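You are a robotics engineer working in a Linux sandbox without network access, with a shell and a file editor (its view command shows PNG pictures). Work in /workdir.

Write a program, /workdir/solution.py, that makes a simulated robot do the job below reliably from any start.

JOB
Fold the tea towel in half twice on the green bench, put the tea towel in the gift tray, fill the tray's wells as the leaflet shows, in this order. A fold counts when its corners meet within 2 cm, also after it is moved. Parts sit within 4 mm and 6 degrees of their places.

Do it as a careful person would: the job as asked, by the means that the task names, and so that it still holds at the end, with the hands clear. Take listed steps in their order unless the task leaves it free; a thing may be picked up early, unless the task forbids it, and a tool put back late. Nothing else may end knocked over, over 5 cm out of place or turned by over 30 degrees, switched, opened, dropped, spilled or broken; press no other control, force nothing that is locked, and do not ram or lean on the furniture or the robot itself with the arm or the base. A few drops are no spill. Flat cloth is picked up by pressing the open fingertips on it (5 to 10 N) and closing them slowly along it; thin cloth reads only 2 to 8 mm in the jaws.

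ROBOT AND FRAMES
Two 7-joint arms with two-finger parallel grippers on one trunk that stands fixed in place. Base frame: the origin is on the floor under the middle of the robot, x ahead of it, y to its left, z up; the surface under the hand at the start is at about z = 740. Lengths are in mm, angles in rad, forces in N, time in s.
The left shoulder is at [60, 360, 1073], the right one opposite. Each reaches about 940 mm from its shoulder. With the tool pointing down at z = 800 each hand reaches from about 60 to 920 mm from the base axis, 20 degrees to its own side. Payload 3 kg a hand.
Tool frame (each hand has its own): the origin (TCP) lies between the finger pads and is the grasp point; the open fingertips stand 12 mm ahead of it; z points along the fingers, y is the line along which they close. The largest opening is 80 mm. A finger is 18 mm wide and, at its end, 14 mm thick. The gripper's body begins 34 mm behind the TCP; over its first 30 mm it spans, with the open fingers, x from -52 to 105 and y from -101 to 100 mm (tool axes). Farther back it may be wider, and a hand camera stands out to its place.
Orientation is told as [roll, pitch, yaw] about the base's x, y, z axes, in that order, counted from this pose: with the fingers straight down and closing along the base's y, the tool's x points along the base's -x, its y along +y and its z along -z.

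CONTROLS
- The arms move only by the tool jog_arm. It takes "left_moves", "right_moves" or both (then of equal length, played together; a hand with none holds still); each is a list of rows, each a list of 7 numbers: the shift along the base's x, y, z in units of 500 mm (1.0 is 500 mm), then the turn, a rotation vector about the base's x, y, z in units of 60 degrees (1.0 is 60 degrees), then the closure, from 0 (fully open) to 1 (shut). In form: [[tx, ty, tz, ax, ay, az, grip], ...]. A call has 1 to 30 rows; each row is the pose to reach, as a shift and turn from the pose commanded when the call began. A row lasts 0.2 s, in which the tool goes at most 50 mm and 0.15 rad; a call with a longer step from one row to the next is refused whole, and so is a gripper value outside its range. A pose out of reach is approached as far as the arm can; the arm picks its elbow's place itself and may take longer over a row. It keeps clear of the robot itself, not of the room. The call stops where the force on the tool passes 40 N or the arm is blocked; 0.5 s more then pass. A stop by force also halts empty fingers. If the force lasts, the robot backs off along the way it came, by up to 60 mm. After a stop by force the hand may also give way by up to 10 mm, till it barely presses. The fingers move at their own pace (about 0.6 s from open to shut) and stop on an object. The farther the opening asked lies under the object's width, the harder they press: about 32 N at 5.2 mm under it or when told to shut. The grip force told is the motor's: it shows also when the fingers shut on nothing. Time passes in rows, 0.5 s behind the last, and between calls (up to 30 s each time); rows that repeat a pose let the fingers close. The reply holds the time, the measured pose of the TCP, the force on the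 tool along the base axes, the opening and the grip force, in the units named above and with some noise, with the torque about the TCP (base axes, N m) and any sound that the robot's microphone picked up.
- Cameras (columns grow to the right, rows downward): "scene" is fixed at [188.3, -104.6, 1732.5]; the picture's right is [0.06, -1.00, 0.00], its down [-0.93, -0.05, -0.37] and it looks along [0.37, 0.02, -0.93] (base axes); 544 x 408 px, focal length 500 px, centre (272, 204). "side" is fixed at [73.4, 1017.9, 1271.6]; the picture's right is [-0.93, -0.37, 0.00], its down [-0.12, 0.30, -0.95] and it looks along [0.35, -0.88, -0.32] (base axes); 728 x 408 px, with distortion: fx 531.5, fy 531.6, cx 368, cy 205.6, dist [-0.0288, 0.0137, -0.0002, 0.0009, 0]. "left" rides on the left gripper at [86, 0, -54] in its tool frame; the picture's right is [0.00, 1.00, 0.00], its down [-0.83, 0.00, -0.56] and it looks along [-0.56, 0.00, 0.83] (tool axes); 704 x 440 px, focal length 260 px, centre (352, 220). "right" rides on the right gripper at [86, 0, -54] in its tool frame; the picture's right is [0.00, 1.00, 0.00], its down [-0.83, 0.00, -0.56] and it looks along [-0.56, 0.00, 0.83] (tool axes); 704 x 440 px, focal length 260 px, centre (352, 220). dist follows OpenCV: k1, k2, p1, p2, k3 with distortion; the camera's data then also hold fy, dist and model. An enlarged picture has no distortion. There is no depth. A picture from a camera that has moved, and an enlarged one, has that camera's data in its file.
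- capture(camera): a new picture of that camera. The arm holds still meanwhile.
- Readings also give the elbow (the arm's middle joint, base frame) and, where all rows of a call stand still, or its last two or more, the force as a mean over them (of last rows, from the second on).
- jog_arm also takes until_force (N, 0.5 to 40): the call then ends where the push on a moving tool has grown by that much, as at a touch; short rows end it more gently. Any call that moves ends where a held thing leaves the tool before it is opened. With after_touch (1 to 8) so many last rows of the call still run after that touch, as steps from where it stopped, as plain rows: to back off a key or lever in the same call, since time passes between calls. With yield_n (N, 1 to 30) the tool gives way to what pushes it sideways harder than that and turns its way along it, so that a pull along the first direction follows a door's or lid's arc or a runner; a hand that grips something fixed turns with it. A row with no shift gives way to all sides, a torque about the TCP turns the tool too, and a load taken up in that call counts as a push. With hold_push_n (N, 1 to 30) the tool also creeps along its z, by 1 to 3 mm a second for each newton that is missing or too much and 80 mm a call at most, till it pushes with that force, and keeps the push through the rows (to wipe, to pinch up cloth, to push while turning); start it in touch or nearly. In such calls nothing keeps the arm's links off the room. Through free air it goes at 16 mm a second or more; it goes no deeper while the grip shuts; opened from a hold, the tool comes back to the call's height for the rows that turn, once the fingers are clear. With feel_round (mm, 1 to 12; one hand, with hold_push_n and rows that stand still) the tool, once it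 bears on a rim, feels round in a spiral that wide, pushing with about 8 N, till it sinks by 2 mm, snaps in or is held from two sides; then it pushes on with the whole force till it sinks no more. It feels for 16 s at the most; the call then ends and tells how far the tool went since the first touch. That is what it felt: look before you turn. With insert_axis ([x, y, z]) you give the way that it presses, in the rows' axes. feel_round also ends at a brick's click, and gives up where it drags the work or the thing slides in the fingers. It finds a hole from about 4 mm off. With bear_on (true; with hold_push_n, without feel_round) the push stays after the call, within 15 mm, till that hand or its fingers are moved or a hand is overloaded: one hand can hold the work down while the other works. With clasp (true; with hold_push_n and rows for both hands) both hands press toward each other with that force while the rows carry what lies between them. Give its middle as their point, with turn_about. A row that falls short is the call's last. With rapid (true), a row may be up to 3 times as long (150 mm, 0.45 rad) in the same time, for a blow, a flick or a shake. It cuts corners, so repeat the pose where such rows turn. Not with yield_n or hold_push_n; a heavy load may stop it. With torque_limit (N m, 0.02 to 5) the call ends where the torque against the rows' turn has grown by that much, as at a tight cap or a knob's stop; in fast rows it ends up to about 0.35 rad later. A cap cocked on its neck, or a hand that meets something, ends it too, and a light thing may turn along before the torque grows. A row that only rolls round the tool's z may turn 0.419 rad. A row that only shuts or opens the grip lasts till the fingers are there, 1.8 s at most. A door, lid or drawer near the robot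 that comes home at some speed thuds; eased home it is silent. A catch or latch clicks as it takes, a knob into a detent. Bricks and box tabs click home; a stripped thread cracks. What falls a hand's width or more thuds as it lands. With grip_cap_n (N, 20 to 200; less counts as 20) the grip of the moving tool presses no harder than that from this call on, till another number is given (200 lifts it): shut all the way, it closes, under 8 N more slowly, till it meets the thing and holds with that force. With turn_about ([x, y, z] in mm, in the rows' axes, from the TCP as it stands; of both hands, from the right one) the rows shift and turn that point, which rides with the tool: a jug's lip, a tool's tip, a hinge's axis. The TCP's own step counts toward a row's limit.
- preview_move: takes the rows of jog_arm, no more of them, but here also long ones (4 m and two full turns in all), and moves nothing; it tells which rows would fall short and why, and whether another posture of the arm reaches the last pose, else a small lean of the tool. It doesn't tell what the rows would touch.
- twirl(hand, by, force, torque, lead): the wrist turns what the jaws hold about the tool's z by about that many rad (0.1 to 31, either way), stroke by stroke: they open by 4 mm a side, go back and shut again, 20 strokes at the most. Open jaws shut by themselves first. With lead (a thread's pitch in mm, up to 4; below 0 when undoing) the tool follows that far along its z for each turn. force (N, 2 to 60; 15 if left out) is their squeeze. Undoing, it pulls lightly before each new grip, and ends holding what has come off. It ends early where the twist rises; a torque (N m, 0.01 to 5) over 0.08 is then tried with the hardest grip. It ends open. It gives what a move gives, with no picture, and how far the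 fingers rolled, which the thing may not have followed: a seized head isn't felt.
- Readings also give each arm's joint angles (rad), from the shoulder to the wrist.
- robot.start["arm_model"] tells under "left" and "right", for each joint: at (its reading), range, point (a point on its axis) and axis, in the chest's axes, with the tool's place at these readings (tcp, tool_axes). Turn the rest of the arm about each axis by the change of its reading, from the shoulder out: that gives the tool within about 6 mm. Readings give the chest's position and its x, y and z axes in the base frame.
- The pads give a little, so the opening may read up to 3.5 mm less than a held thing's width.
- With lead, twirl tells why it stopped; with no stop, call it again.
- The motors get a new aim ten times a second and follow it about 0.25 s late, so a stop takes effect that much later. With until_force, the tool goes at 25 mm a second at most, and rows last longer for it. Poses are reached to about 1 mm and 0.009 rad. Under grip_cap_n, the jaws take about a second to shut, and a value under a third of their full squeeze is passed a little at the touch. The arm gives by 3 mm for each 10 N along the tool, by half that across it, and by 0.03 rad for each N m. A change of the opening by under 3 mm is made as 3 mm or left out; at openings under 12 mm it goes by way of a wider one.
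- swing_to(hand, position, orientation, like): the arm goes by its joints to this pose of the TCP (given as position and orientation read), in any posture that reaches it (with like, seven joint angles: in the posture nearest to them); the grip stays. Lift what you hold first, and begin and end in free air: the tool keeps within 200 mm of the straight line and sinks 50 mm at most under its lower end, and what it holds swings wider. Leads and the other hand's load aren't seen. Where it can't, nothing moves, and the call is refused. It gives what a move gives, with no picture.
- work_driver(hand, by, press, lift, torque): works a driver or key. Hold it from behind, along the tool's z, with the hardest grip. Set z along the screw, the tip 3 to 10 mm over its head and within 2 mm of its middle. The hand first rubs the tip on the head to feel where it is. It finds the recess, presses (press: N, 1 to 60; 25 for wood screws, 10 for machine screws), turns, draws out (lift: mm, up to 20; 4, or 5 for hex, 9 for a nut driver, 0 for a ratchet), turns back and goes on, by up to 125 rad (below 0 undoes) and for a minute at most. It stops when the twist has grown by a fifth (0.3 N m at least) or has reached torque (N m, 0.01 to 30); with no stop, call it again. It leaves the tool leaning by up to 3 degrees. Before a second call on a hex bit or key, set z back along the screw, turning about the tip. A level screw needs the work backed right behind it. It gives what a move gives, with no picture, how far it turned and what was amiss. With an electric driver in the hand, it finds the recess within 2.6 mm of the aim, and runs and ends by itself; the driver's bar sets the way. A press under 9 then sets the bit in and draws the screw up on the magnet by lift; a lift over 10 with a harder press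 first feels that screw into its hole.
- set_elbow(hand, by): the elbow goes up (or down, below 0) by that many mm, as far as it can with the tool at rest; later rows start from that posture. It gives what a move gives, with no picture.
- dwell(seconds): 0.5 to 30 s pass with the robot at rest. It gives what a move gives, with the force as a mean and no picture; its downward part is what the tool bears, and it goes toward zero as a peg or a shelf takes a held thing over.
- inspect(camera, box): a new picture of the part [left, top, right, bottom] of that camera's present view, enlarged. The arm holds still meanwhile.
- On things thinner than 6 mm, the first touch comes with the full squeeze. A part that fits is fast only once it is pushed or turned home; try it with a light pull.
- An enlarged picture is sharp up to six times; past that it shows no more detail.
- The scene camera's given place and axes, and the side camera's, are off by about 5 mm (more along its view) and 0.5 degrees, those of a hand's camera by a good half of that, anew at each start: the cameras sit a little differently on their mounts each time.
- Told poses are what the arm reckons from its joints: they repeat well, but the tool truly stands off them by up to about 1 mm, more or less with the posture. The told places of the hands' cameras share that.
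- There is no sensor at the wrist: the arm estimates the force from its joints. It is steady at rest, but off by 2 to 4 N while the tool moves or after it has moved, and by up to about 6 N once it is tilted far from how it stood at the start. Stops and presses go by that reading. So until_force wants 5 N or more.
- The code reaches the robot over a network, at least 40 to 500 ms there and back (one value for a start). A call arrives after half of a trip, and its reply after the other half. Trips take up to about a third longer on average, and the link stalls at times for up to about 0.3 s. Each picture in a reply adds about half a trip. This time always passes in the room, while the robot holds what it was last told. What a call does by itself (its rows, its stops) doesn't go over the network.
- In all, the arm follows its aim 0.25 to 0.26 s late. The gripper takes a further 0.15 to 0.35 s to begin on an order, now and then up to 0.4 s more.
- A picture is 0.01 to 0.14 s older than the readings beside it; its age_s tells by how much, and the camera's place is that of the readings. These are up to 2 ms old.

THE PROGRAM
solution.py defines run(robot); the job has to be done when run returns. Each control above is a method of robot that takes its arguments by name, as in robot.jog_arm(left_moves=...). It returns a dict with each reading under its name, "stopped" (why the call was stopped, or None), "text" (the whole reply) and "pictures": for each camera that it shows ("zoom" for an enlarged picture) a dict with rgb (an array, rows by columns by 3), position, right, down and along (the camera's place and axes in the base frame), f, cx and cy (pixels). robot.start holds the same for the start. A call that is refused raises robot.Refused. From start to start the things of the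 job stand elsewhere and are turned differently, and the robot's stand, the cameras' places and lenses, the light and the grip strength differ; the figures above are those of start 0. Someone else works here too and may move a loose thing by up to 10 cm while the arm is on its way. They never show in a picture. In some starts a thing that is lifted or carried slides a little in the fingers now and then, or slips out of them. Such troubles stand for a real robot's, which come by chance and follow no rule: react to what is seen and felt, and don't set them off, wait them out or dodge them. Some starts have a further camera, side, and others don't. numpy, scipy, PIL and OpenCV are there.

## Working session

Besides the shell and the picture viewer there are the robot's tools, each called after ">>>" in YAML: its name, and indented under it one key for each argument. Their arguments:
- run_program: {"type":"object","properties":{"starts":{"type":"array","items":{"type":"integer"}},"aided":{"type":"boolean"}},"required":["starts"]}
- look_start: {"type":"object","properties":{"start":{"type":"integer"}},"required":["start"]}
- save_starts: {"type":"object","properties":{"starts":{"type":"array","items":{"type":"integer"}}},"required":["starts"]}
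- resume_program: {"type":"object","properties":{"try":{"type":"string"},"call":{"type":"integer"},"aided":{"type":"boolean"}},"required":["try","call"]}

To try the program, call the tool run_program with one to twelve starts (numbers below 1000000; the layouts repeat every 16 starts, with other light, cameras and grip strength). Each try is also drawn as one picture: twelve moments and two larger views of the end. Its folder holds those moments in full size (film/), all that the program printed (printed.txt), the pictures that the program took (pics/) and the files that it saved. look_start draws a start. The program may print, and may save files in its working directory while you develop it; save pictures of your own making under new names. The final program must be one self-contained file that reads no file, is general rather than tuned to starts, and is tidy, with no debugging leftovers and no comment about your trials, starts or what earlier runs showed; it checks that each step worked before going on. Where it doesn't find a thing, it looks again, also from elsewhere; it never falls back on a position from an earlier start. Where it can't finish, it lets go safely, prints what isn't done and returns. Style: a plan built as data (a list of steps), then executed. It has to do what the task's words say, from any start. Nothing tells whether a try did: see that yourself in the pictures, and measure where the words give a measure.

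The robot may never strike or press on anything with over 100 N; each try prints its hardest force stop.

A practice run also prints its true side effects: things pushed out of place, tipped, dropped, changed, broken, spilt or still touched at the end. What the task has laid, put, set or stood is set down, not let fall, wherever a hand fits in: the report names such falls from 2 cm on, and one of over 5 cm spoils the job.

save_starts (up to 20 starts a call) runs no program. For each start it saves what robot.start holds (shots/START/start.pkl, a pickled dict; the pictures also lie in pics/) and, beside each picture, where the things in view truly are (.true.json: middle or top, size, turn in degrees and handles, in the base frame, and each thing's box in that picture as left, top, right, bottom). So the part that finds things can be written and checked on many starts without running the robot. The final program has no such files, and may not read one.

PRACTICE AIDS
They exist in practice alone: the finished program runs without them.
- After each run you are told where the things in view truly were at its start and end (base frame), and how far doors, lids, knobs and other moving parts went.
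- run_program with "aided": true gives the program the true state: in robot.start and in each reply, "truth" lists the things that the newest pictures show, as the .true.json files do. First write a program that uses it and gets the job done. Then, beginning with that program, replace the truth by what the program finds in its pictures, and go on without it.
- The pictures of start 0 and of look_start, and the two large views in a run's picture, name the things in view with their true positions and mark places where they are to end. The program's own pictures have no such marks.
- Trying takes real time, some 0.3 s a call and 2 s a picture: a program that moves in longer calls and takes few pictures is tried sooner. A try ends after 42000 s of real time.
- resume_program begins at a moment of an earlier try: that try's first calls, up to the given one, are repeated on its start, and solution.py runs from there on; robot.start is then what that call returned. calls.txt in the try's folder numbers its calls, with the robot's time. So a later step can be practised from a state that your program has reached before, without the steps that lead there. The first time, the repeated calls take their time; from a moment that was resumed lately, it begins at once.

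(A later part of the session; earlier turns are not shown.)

View /workdir/v/a.png

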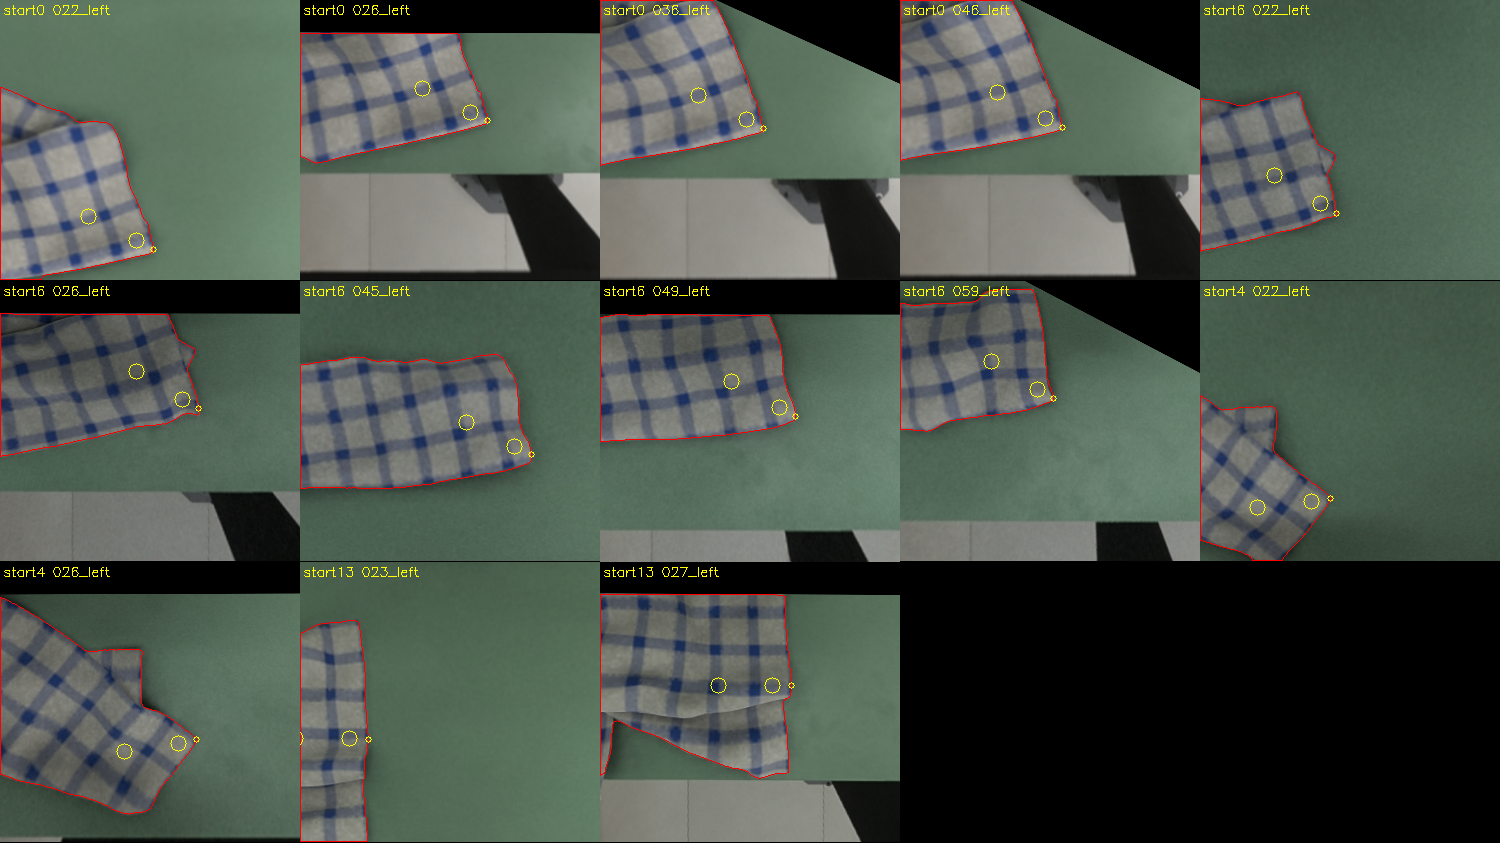

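```bash
cd /workdir && ls && ls src exp runs && cat mk.sh && cat src/a_base.py
```

```text
__pycache__
common.py
dev.py
exp
kin.py
lk.py
mk.sh
pics
runs
sh.py
shots
solution.py
src
start0
v
exp:
dbg.py
e1.py
e10.py
e11.py
e12.py
e13.py
e14.py
e2.py
e3.py
e4.py
e5.py
e6.py
e7.py
e8.py
e9.py
lib.py
s1.py
t1.py

runs:
002_start0
003_start0
004_start0
004_start6
005_start0
006_start0
007_start0
008_start0
009_start0
010_start0
011_start0
012_start0
013_start0
014_start0
015_start0
016_start0
018_start12
019_start1
019_start10
019_start11
019_start12
019_start14
019_start15
019_start2
019_start3
019_start4
019_start5
019_start7
019_start9
020_start0
020_start12
020_start13
020_start4
020_start6

src:
a_base.py
b_see.py
d_cloth.py
f_job.py
#!/bin/bash
cd /workdir; cat src/[a-y]_*.py exp/dbg.py exp/$1.py > solution.py; python -m pyflakes solution.py 2>/dev/null || python -m py_compile solution.py; date
"""Fold the tea towel twice, lay it in the gift tray and fill the tray's wells.

Lengths are in mm and angles in rad, in the base frame.  A pose is the vector
[x, y, z, yaw, lean_x, lean_y]: the hand is turned by yaw about the vertical
and its fingers then swing from straight down towards (lean_x, lean_y).
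"""
import math

import cv2
import numpy as np
from scipy import ndimage, optimize
from scipy.spatial.transform import Rotation

HANDS = ('left', 'right')
SHOULDER = {'left': np.array([60.0, 360.0]), 'right': np.array([60.0, -360.0])}
BENCH = 740.0           # height of the bench top
TOUCH = BENCH + 13      # height of the TCP with the fingertips on the bench
REACH = 765.0           # from the shoulder, fingers straight down on the bench
FINGERS_DOWN = np.diag([-1.0, 1.0, -1.0])


class Trouble(Exception):
    """A step did not have the effect that it should have."""


# ---------------------------------------------------------------- geometry

def vec(*values):
    return np.array(values, float)


def norm(v):
    return float(np.linalg.norm(v))


def unit(v):
    return np.asarray(v, float) / max(norm(v), 1e-9)


def heading(angle):
    return vec(math.cos(angle), math.sin(angle))


def angle_of(v):
    return math.atan2(v[1], v[0])


def across(v):
    return vec(-v[1], v[0])


def nearest_turn(angle, to, period=2 * math.pi):
    return angle + period * round((to - angle) / period)


def pose(xy, z, yaw=0.0, lean=(0.0, 0.0)):
    return vec(xy[0], xy[1], z, yaw, lean[0], lean[1])


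def shifted(p, dx=0.0, dy=0.0, dz=0.0):
    return p + vec(dx, dy, dz, 0, 0, 0)


def at_height(p, z):
    return shifted(p, dz=z - p[2])


def tool_axes(p):
    turn = Rotation.from_rotvec([p[5], -p[4], 0]) * Rotation.from_rotvec([0, 0, p[3]])
    return turn.as_matrix() @ FINGERS_DOWN


def read_axes(orientation):
    return Rotation.from_euler('xyz', orientation).as_matrix() @ FINGERS_DOWN


def airborne(hand, xy, z, yaw=0.0):
    """A pose that leans outwards as far as the arm needs to get there."""
    out = np.asarray(xy, float) - SHOULDER[hand]
    limit = np.interp(z, [900, 1100, 1250, 1350], [REACH, 735, 665, 595])
    return pose(xy, z, yaw, unit(out) * np.clip((norm(out) - limit) / 200, 0, 0.7))


# ---------------------------------------------------------------- the robot

class Arms:
    """Moves the hands along poses and keeps their latest readings."""

    def __init__(self, robot):
        self.robot = robot
        self.reading = dict(robot.start)
        self.aim = {hand: pose((0, 0), 0) for hand in HANDS}
        self.aim = {hand: self.measured(hand) for hand in HANDS}
        self.opening = {hand: 80.0 if self.width(hand) > 40 else 0.0 for hand in HANDS}

    def width(self, hand):
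        return float(self.reading[hand + '_width'])

    def force(self, hand):
        return np.array(self.reading[hand + '_ft_force'], float)

    def measured(self, hand):
        axes = read_axes(self.reading[hand + '_orientation'])
        lean = unit(axes[:2, 2]) * math.acos(min(1.0, -axes[2, 2]))
        rest = Rotation.from_rotvec([-lean[1], lean[0], 0]).as_matrix() @ axes
        yaw = nearest_turn(angle_of(-rest[:2, 0]), self.aim[hand][3])
        return vec(*self.reading[hand + '_position'], yaw, *lean)

    def jog(self, steps, **options):
        """One call: steps maps a hand to its rows, each a pose and an opening."""
        moves = {}
        for hand, rows in steps.items():
            start = self.aim[hand]
            back = tool_axes(start).T
            moves[hand + '_moves'] = [
                [*map(float, (p[:3] - start[:3]) / 500),
                 *map(float, Rotation.from_matrix(tool_axes(p) @ back).as_rotvec() / (math.pi / 3)),
                 float(np.clip(1 - opening / 80, 0, 1))]
                for p, opening in rows]
        reply = self.robot.jog_arm(**moves, **options)
        self.reading.update(reply)
        cut_short = reply['stopped'] or 'hold_push_n' in options or 'out of reach' in reply['text']
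        for hand, rows in steps.items():
            self.aim[hand], self.opening[hand] = rows[-1][0].copy(), rows[-1][1]
            here = self.measured(hand)
            if 'hold_push_n' in options:
                self.aim[hand] = shifted(here, dz=-0.3 * max(0.0, self.force(hand)[2]))
            elif cut_short or norm(here[:3] - self.aim[hand][:3]) > 8:
                self.aim[hand] = here
        return reply['stopped']

    def move(self, step=45.0, rest=0, opening=None, options=None, **ways):
        """Takes each named hand through its poses, together; tells what stopped them."""
        ways = {hand: [self.aim[hand], *np.atleast_2d(way)] for hand, way in ways.items()}
        rows = {hand: [] for hand in ways}
        for leg in range(1, len(next(iter(ways.values())))):
            spans = [way[leg] - way[leg - 1] for way in ways.values()]
            count = max(math.ceil(max(norm(s[:3]) / step, (abs(s[3]) + norm(s[4:])) / 0.14, 1))
                        for s in spans)
            for hand, span in zip(ways, spans):
                rows[hand] += [ways[hand][leg - 1] + span * (i + 1) / count for i in range(count)]
        for hand in rows:
            width = self.opening[hand] if opening is None else opening
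            rows[hand] = [(p, width) for p in rows[hand] + rows[hand][-1:] * rest]
        while any(rows.values()):
            count = min(30, *(self.rows_in_one_call(hand, rows[hand]) for hand in rows))
            stopped = self.jog({hand: rows[hand][:count] for hand in rows}, **(options or {}))
            if stopped:
                return stopped
            rows = {hand: rows[hand][count:] for hand in rows}
            if any(r and norm(r[0][0][:3] - self.aim[hand][:3]) > 49 for hand, r in rows.items()):
                return 'out of reach'
        return None

    def rows_in_one_call(self, hand, rows):
        turned = [abs(p[3] - self.aim[hand][3]) > 2.6 for p, _ in rows]
        return turned.index(True) if any(turned) else len(rows)

    def go(self, within=12.0, **how):
        """A move that has to arrive."""
        stopped = self.move(**how)
        for hand in HANDS:
            if hand in how:
                miss = norm(self.measured(hand)[:3] - np.atleast_2d(how[hand])[-1][:3])
                if miss > within:
                    raise Trouble(f'the {hand} hand stayed {miss:.0f} mm short: {stopped}')

    def set_jaws(self, opening, *hands, **options):
        self.jog({hand: [(self.aim[hand], opening)] for hand in hands}, **options)
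```

```bash
cd /workdir && cat src/b_see.py src/d_cloth.py
```

```text
# ---------------------------------------------------------------- pictures

class Picture:
    """A hand camera's picture, with colours measured against the bench's green."""

    def __init__(self, data, opening=80.0, cast=None):
        self.position = np.array(data['position'], float)
        self.axes = np.array([data['right'], data['down'], data['along']], float)
        self.f, self.centre = float(data['f']), vec(data['cx'], data['cy'])
        self.rgb = np.asarray(data['rgb'])[..., :3]
        red, green, blue = np.log(cv2.GaussianBlur(self.rgb.astype(np.float32), (0, 0), 0.7) + 5).T
        self.colours = np.stack([(red + green + blue) / 3, green - (red + blue) / 2, blue - red]).T.copy()
        bench = (np.abs(self.colours[..., 1] - 0.21) < 0.08) & (np.abs(self.colours[..., 2] + 0.05) < 0.25)
        if cast is None or bench.mean() > 0.15:
            cast = np.median(self.colours[bench], axis=0) - vec(0, 0.21, 0) if bench.any() else vec(4.6, 0, 0)
        self.cast = cast
        self.colours -= cast.astype(np.float32)
        rows, columns = np.indices(self.rgb.shape[:2])
        side, low = np.abs(columns - self.centre[0]) / self.f, (rows - self.centre[1]) / self.f
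        fingers = (low > 0.27) & (side > opening / 200 - 0.04) & (side < opening / 200 + 0.8 * low)
        self.clear = (~fingers & (low < 0.78)).astype(np.float32)

    def pixels(self, points):
        seen = (np.asarray(points, float) - self.position) @ self.axes.T
        return self.centre + self.f * seen[..., :2] / np.maximum(seen[..., 2:], 1e-3)

    def on_level(self, pixels, z):
        rays = (np.asarray(pixels, float) - self.centre) / self.f @ self.axes[:2] + self.axes[2]
        return (self.position + rays * (z - self.position[2]) / rays[..., 2:])[..., :2]

    def sample(self, xy, z):
        """Lightness, greenness, blueness and visibility at a 2-d array of places."""
        points = np.concatenate([xy, np.broadcast_to(z, xy.shape[:-1])[..., None]], axis=-1)
        at = np.clip(self.pixels(points) - 0.5, -9999, 9999).astype(np.float32)
        colours = cv2.remap(self.colours, at, None, cv2.INTER_LINEAR)
        return (*colours.transpose(2, 0, 1), cv2.remap(self.clear, at, None, cv2.INTER_LINEAR) > 0.99)


class TopView:
    """A picture redrawn as seen from straight above, on one level."""

    def __init__(self, picture, low, high, z=BENCH + 2, step=2.0):
        self.low, self.step = np.asarray(low, float), step
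        self.xy = np.stack(np.meshgrid(np.arange(low[0], high[0], step),
                                       np.arange(low[1], high[1], step), indexing='ij'), axis=-1)
        self.light, self.green, self.blue, self.seen = picture.sample(self.xy, z)

    def disc(self, radius):
        size = 2 * max(1, round(radius / self.step)) + 1
        return cv2.getStructuringElement(cv2.MORPH_ELLIPSE, (size, size))

    def grow(self, mask, by):
        change = cv2.dilate if by > 0 else cv2.erode
        return change(mask.astype(np.uint8), self.disc(abs(by))) > 0

    def at(self, layer, xy):
        index = np.round((np.asarray(xy) - self.low) / self.step).astype(int)
        index = np.clip(index, 0, np.array(layer.shape) - 1)
        return layer[index[..., 0], index[..., 1]]

    def bench(self):
        return self.seen & (np.abs(self.green - 0.21) < 0.09) & (np.abs(self.blue) < 0.2)

    def towel(self):
        """The largest patch that is not green and is crossed by blue stripes."""
        plain = self.seen & (self.green < 0.105) & (self.blue > -0.4)
        white = ndimage.minimum_filter(np.where(plain, self.blue, 9), round(30 / self.step))
        stripes = plain & (self.blue > 0.06) & (self.blue > white + 0.14) & (white < 0.08)
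        stripes = self.grow(self.grow(stripes, -1), 1)
        woven = self.grow(self.grow(stripes, 32), -8)
        patches, count = ndimage.label(self.grow(self.grow(plain & woven, -2), 2))
        if not count:
            return patches > 0
        best = np.argmax(ndimage.sum(stripes, patches, range(1, count + 1))) + 1
        return ndimage.binary_fill_holes(self.grow(self.grow(patches == best, 4), -4))


def find_bench(pictures):
    """The x of the bench's near edge and the y of its left and right edges."""
    views = [TopView(p, (100, -1000), (1000, 1000), BENCH, 4.0) for p in pictures]
    patches, count = ndimage.label(views[0].grow(np.any([v.bench() for v in views], axis=0), -4))
    if not count:
        raise Trouble('the green bench is not in view')
    top = patches == np.argmax(np.bincount(patches.ravel())[1:]) + 1
    x, y = views[0].xy[:, 0, 0], views[0].xy[0, :, 1]
    near = np.median(x[top.argmax(axis=0)][top.any(axis=0)]) + 8
    front = top[(x > near + 20) & (x < near + 250)]
    return near, np.median(y[::-1][front[:, ::-1].argmax(axis=1)]) - 4, np.median(y[front.argmax(axis=1)]) + 2


# ---------------------------------------------------------------- the towel's outline

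LONG, SHORT = 450.0, 320.0      # the towel's sides


class Outline:
    """The towel's silhouette on the bench."""

    def __init__(self, view):
        self.view, self.mask = view, view.towel()
        self.points = view.xy[self.mask]
        if len(self.points) * view.step ** 2 < 4000:
            raise Trouble('the towel is not in view')
        self.area = len(self.points) * view.step ** 2
        self.depth = ndimage.distance_transform_edt(self.mask) * view.step
        self.middle = self.points.mean(axis=0)

    def thickest(self):
        score = self.depth[self.mask] - 0.3 * np.linalg.norm(self.points - self.middle, axis=1)
        return self.points[np.argmax(score)]

    def tip(self, outwards, around=None, within=90.0):
        """The point that reaches farthest outwards, and the way into the cloth from it."""
        points = self.points
        if around is not None:
            points = points[np.linalg.norm(points - around, axis=1) < within]
        if len(points) < 20:
            raise Trouble('no corner of the towel is where it should lie')
        tip = points[np.argsort(points @ outwards)[-4:]].mean(axis=0)
        close = self.points[np.linalg.norm(self.points - tip, axis=1) < 70]
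        return tip, unit(close.mean(axis=0) - tip)

    def fill(self, tip, radius=45.0):
        """The angle that the cloth takes up around a tip."""
        close = np.linalg.norm(self.points - tip, axis=1) < radius
        return 2 * close.sum() * self.view.step ** 2 / radius ** 2

    def room_for_fingers(self, wish, closing, opening):
        """The place nearest to the wished one that has both fingertips on the cloth."""
        ends = (opening / 2 + 5) * closing
        margin = np.minimum(self.view.at(self.depth, self.points + ends),
                            self.view.at(self.depth, self.points - ends))
        cost = np.linalg.norm(self.points - wish, axis=1) + 6 * np.maximum(0, 11 - margin)
        return self.points[np.argmin(cost)]

    def box(self):
        """Middle, long axis (pointing left), length and width of the box around it."""
        middle, (a, b), degrees = cv2.minAreaRect(self.points.astype(np.float32))
        angle = math.radians(degrees) + (0 if a >= b else math.pi / 2)
        return vec(*middle), heading(nearest_turn(angle, math.pi / 2, math.pi)), max(a, b), min(a, b)
```

```bash
cd /workdir && cat src/f_job.py exp/dbg.py exp/t1.py dev.py sh.py
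```

```text
# ---------------------------------------------------------------- the job

EASY_YAW = {'left': -0.9, 'right': 0.9}     # the middle of each wrist's travel
OUTWARDS = {'left': vec(0, 1), 'right': vec(0, -1)}


class Cell:
    """The robot at its bench: what is known of the place, and how to look at it."""

    def __init__(self, robot):
        self.robot, self.arms = robot, Arms(robot)
        self.cast = {hand: None for hand in HANDS}
        self.near = self.left_edge = self.right_edge = None

    def picture(self, hand):
        data = self.robot.capture(camera=hand)['pictures'][hand]
        picture = Picture(data, self.arms.width(hand), self.cast[hand])
        self.cast[hand] = picture.cast
        return picture

    def rest_pose(self, hand):
        return pose((420, 520 if hand == 'left' else -330), 1080)

    def viewpoint(self, hand, xy, height, yaw=0.0):
        """A pose with the camera at this height over the bench and xy well in view."""
        at = np.asarray(xy) + (86 - 0.3 * height) * heading(yaw)
        out = at - SHOULDER[hand]
        return airborne(hand, SHOULDER[hand] + unit(out) * max(norm(out), 300), BENCH + height - 54, yaw)

    def travel(self, **targets):
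        """Takes the hands up, over and down to their poses."""
        ways = {}
        for hand, target in targets.items():
            here = self.arms.aim[hand]
            z = max(min(here[2], 1000), min(target[2], 1000), BENCH + 100)
            ways[hand] = [at_height(here, max(z, here[2])), at_height(target, max(z, target[2])), target]
        self.arms.go(rest=1, **ways)

    def survey(self):
        self.arms.go(left=pose((370, 450), 1150, 0, (-0.12, 0)),
                     right=pose((370, -170), 1150, 0, (-0.12, 0)), opening=80, rest=1)
        pictures = [self.picture(hand) for hand in HANDS]
        self.near, self.left_edge, self.right_edge = find_bench(pictures)
        return pictures


class Towel:
    """Spreading and folding; the towel is always laid by drawing it along as it comes down."""

    def __init__(self, cell):
        self.cell, self.arms = cell, cell.arms
        far = cell.near + 300 - SHOULDER['right'][0]
        self.right_y = min(SHOULDER['right'][1] + math.sqrt(REACH ** 2 - far ** 2), cell.left_edge - 480)
        aside = min(abs(self.right_y + 340 - SHOULDER['left'][1]), 285)
        self.front = max(cell.near + 25, SHOULDER['left'][0] + math.sqrt(285 ** 2 - aside ** 2) - 25)

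    # -- looking

    def look(self, hand, xy, height, yaw=0.0, step=2.0, **others):
        self.cell.travel(**{hand: self.cell.viewpoint(hand, xy, height, yaw)}, **others)
        return self.outline(self.cell.picture(hand), step)

    def outline(self, picture, step=2.0):
        cell = self.cell
        return Outline(TopView(picture, (cell.near - 20, cell.right_edge),
                               (cell.near + 520, cell.left_edge + 20), step=step))

    # -- the hands on the cloth

    def stance(self, hand, xy, closing, yaw_near=None):
        """The pose for a pinch, leaning only about the line along which the fingers close."""
        out = np.asarray(xy) - SHOULDER[hand]
        side = across(closing) * math.copysign(1, across(closing) @ out)
        lean = min(0.55, max(0.0, norm(out) - REACH) / 170 / max(0.2, side @ unit(out)))
        wish = EASY_YAW[hand] if yaw_near is None else yaw_near
        if lean > 0.22:
            yaw = nearest_turn(angle_of(-side), 1.5 * EASY_YAW[hand])
        else:
            yaw = nearest_turn(angle_of(side), wish, math.pi)
        return pose(xy, TOUCH + 4, yaw, side * lean)

    def press(self, openings, slides, push=7.0, settle=4):
        """With the fingertips pressed down, goes through the openings and sideways shifts."""
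        rows = {}
        for hand, shifts in slides.items():
            start = self.arms.aim[hand]
            rows[hand] = [(start, self.arms.opening[hand])] * settle
            rows[hand] += [(shifted(start, *shift), opening) for shift, opening in zip(shifts, openings)]
        self.arms.jog(rows, hold_push_n=push)

    def pinch(self, stances, opening=40.0, thickness=1.9, slack=0.0, rise=0.0, **others):
        """Pinches the cloth up under each stance; slack first moves the hands together."""
        self.arms.set_jaws(opening, *stances)
        self.cell.travel(**{hand: shifted(p, dz=rise) for hand, p in stances.items()}, **others)
        middle = np.mean([p[:2] for p in stances.values()], axis=0)
        parts = [0.33, 0.67, 1.0] * bool(slack)
        self.press([opening] * len(parts) + [opening / 2, 0],
                   {hand: [unit(middle - p[:2]) * slack * part for part in parts + [1, 1]]
                    for hand, p in stances.items()}, settle=4 + round(rise / 3))
        return [hand for hand in stances if self.arms.width(hand) < thickness]

    def check_hold(self, *hands):
        for hand in hands:
            if self.arms.width(hand) < 0.9:
                raise Trouble(f'the towel has slipped out of the {hand} hand')

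    def lay(self, ends, way, length, drag=70.0):
        """Lifts the towel clear and lays it, moving along way, until the hands are at ends."""
        profile = [(length + drag + 10, length + 35), (length + drag, length + 5),
                   (length, length - 30), (35, 24), (0, 9)]
        paths = {hand: [airborne(hand, end[:2] - way * back, TOUCH + high, end[3]) for back, high in profile]
                 for hand, end in ends.items()}
        rises = {hand: shifted(self.arms.aim[hand], dz=min(0.5 * length, 150)) for hand in ends}
        self.arms.go(step=36, rest=3, within=25, **{hand: [rises[hand], paths[hand][0]] for hand in ends})
        self.check_hold(*ends)
        self.arms.go(step=30, **{hand: paths[hand][1:] for hand in ends})
        self.check_hold(*ends)

    def let_go(self, *hands, opening=50.0):
        self.arms.set_jaws(opening, *hands)
        self.arms.move(**{hand: shifted(self.arms.aim[hand], dz=70) for hand in hands})
        self.arms.set_jaws(80, *hands)

    def smooth_out(self, slide):
        """Both hands press down, open their pleats and stroke them out to the sides."""
        away = unit(self.arms.aim['left'][:2] - self.arms.aim['right'][:2])
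        strokes = [0.0, *np.linspace(0, slide, 7)[1:]]
        self.press([40.0] * len(strokes), {'left': [away * s for s in strokes],
                                           'right': [-away * s for s in strokes]}, push=5.0, settle=5)
        self.arms.move(**{hand: shifted(self.arms.aim[hand], dz=70) for hand in HANDS})
        self.arms.set_jaws(80, *HANDS)

    def pinch_at_tip(self, hand, outline, outwards, yaw_near, **others):
        """Pinches the tip that reaches farthest outwards; tells the yaw that has the cloth along +y."""
        for inset in (46.0, 60.0, 75.0):
            tip, inwards = outline.tip(outwards)
            spot = outline.room_for_fingers(tip + inset * inwards, inwards, 40)
            stance = self.stance(hand, spot, inwards, yaw_near)
            if not self.pinch({hand: stance}, **others):
                return stance[3] + nearest_turn(math.pi / 2 - angle_of(inwards), 0)
            self.let_go(hand)
            outline, others = self.look(hand, tip, 230, self.arms.aim[hand][3]), {}
        raise Trouble('a corner of the towel cannot be pinched')

    # -- spreading

    def hang_from_a_corner(self):
        """The tip that hangs lowest is a corner; held there, the opposite corner hangs lowest."""
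        cell = self.cell
        end = vec(self.front + 105, cell.left_edge - 45)
        heap = self.look('left', (cell.near + 200, cell.left_edge - 420), 400, right=cell.rest_pose('right'))
        heap = self.look('left', heap.middle, 280)
        if self.pinch({'left': self.stance('left', heap.thickest(), vec(0, 1), 0)}, 48, rise=9):
            raise Trouble('the heap cannot be pinched')
        self.lay({'left': pose(end, 0)}, vec(0, 1), 520, 30)
        for _ in range(3):
            self.let_go('left')
            outline = self.look('left', end - vec(0, 330), 330)
            outline = self.look('left', outline.tip(vec(0, -1))[0] + vec(0, 40), 220, -math.pi)
            yaw = self.pinch_at_tip('left', outline, vec(0, -1), -math.pi)
            self.lay({'left': pose(end, 0, yaw + math.pi)}, vec(0, 1), 490, 50)
            outline = self.look('right', end - vec(0, 450), 260, 0.6)
            if norm(outline.tip(vec(0, -1))[0] - end) > 440:
                return outline
            cell.travel(right=cell.rest_pose('right'))
        raise Trouble('no corner of the towel comes free')

    def lay_diagonal(self, outline):
        """Stretched between opposite corners and laid, the towel shows the other two."""
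        held = self.arms.aim['left'].copy()
        self.arms.move(left=shifted(held, dy=-30, dz=25))
        yaw = self.pinch_at_tip('right', outline, vec(0, -1), 0)
        span = norm(held[:2] - self.arms.aim['right'][:2]) - 25
        right = vec(self.front + 275, self.right_y - 20)
        self.lay({'left': pose(right + vec(0, span), 0, held[3]), 'right': pose(right, 0, yaw)},
                 vec(1, 0), 262, 60)

    def lay_from_long_edge(self):
        """One hand keeps its corner, the other takes the far end of that corner's long edge."""
        holds = {hand: self.arms.aim[hand].copy() for hand in HANDS}
        hand, other = 'left', 'right'
        self.let_go(hand)
        expected = holds[hand][:2] + vec(-255, 0) - OUTWARDS[hand] * 140
        outline = self.look(hand, expected + vec(70, 0), 300, -0.8)
        tip, inwards = outline.tip(vec(-1, 0), expected)
        edge = unit(holds[other][:2] - OUTWARDS[hand] * 40 - tip)
        normal = across(edge) * math.copysign(1, across(edge) @ inwards)
        spot = outline.room_for_fingers(tip + 60 * edge + 22 * normal, edge, 40)
        stance = self.stance(hand, spot, edge, 0)
        self.arms.move(**{other: shifted(holds[other], *(-30 * edge), 25)})
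        if self.pinch({hand: stance}):
            raise Trouble('the third corner cannot be pinched')
        span = norm(holds[other][:2] - spot) - 22
        right = vec(self.front + 25, self.right_y)
        yaws = {other: holds[other][3],
                hand: stance[3] + nearest_turn(angle_of(-OUTWARDS[hand]) - angle_of(edge), 0)}
        self.lay({'left': pose(right + vec(0, span), 0, yaws['left']), 'right': pose(right, 0, yaws['right'])},
                 vec(-1, 0), SHORT - 25, 60)
        self.smooth_out(35)

import traceback
class Spy:
    """development only: logs every call"""
    def __init__(s,robot):
        s.r=robot; s.start=robot.start; s.n=0; s.log=open('log.txt','w'); s.cor=None; s.T={}; s.note(robot.start,'start')
    def note(s,l,name):
        f=lambda v:'['+' '.join(f'{x:.0f}' for x in v)+']'
        st=[x.name for x in traceback.extract_stack()[4:-2] if x.name not in('jog','move','go','call','run','picture','<lambda>')]
        t=f"{s.n} {name} {'>'.join(st[-3:])}"
        if 'time' in l: t+=f" t={l['time']:.0f} {l['stopped'] or ''}"+''.join(f" | {h[0]} {f(l[h+'_position'])} F{f(l[h+'_ft_force'])} w{l[h+'_width']}" for h in ('left','right'))
        if 'out of reach' in l.get('text',''): t+=' REACH '+' '.join(x for x in l['text'].split('\n') if 'out of reach' in x)[:200]
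        tt={}
        for th in l.get('truth',[]) or []:
            tt.setdefault(th['name'],[]).append(th)
            if th['name']=='tea towel':
                c=np.array(th['own_corners'])
                if s.cor is None or np.abs(c-s.cor).max()>1: t+='\n      '+' '.join(f(x) for x in c)+f" open {th['lies_open']} top {th['top_z']}"
                s.cor=c; s.open=th['lies_open']
        s.T.update(tt)
        s.log.write(t+'\n'); s.log.flush()
    def __getattr__(s,name):
        def call(**k):
            s.n+=1; l=getattr(s.r,name)(**k); s.note(l,name); return l
        return call
    def say(s,tag):
        c=s.cor
        t=f"#{s.n} {tag} open {s.open} z{c[:,2].astype(int)-740} sides {[round(norm(c[i]-c[(i+1)%4])) for i in range(4)]} diag {round(norm(c[0]-c[2]))} {round(norm(c[1]-c[3]))}"
        print(t); s.log.write(t+'\n'); s.log.flush()
def run(robot):
    robot=Spy(robot)
    cell=Cell(robot); cell.survey(); t=Towel(cell)
    try:
        o=t.hang_from_a_corner(); robot.say('kite')
        t.lay_diagonal(o); robot.say('diag')
        t.lay_from_long_edge(); robot.say('edge')
        t.look('left',(t.front+160,t.right_y+180),400,right=cell.rest_pose('right'))
    except Trouble as e:
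        robot.say('TROUBLE '+str(e))
    robot.capture(camera='scene')
import glob,re,os,sys,json
from common import load_pic, sheet, truth
import numpy as np, cv2
for f in sorted(glob.glob('/workdir/src/[a-y]_*.py')): exec(compile(open(f).read(),f,'exec'))
def pics(run,name=''):
    return [f for f in sorted(glob.glob(f'/workdir/runs/{run}/pics/*.png')) if name in os.path.basename(f)]
def P(f,opening=80): return Picture(load_pic(f),opening)
def rgb_top(p,v,z=742):
    at=(p.pixels(np.dstack([v.xy,np.full(v.xy.shape[:2],z)]))-0.5).clip(-9999,9999).astype(np.float32)
    return cv2.remap(np.ascontiguousarray(p.rgb),at,None,cv2.INTER_LINEAR)
def outline(im,m,c=(255,0,0)):
    im=np.ascontiguousarray(im); cs,_=cv2.findContours(m.astype(np.uint8),cv2.RETR_LIST,cv2.CHAIN_APPROX_NONE); cv2.drawContours(im,cs,-1,c,1); return im
def mark(im,v,xy,c=(255,255,0),r=3):
    i=(np.asarray(xy)[:2]-v.low)/v.step; cv2.circle(im,(int(round(i[1])),int(round(i[0]))),int(r),c,1)
def up(im,text=''):
    im=np.ascontiguousarray(im[::-1,::-1]); cv2.putText(im,text,(3,14),0,0.45,(255,255,0)); return im
def tr(s,name): return [t for t in truth(s%16) if t['name']==name]
import sys
from common import *
r=sys.argv[1]; cols=int(sys.argv[2]); sc=float(sys.argv[3]); names=sys.argv[4:]
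fs=sorted(glob.glob(f'runs/{r}/pics/*.png'))
if names: fs=[f for f in fs if any(f.split('/')[-1].startswith(n) or n in f.split('/')[-1][3:] for n in names)]
ims=[]
for f in fs:
    im=cv2.resize(np.array(Image.open(f).convert('RGB'))[:,:704],None,fx=sc,fy=sc,interpolation=cv2.INTER_AREA)
    cv2.putText(im,f.split('/')[-1][:-4],(3,14),0,0.5,(255,255,0)); ims.append(im)
sheet(ims,cols,'v/a.png')
```

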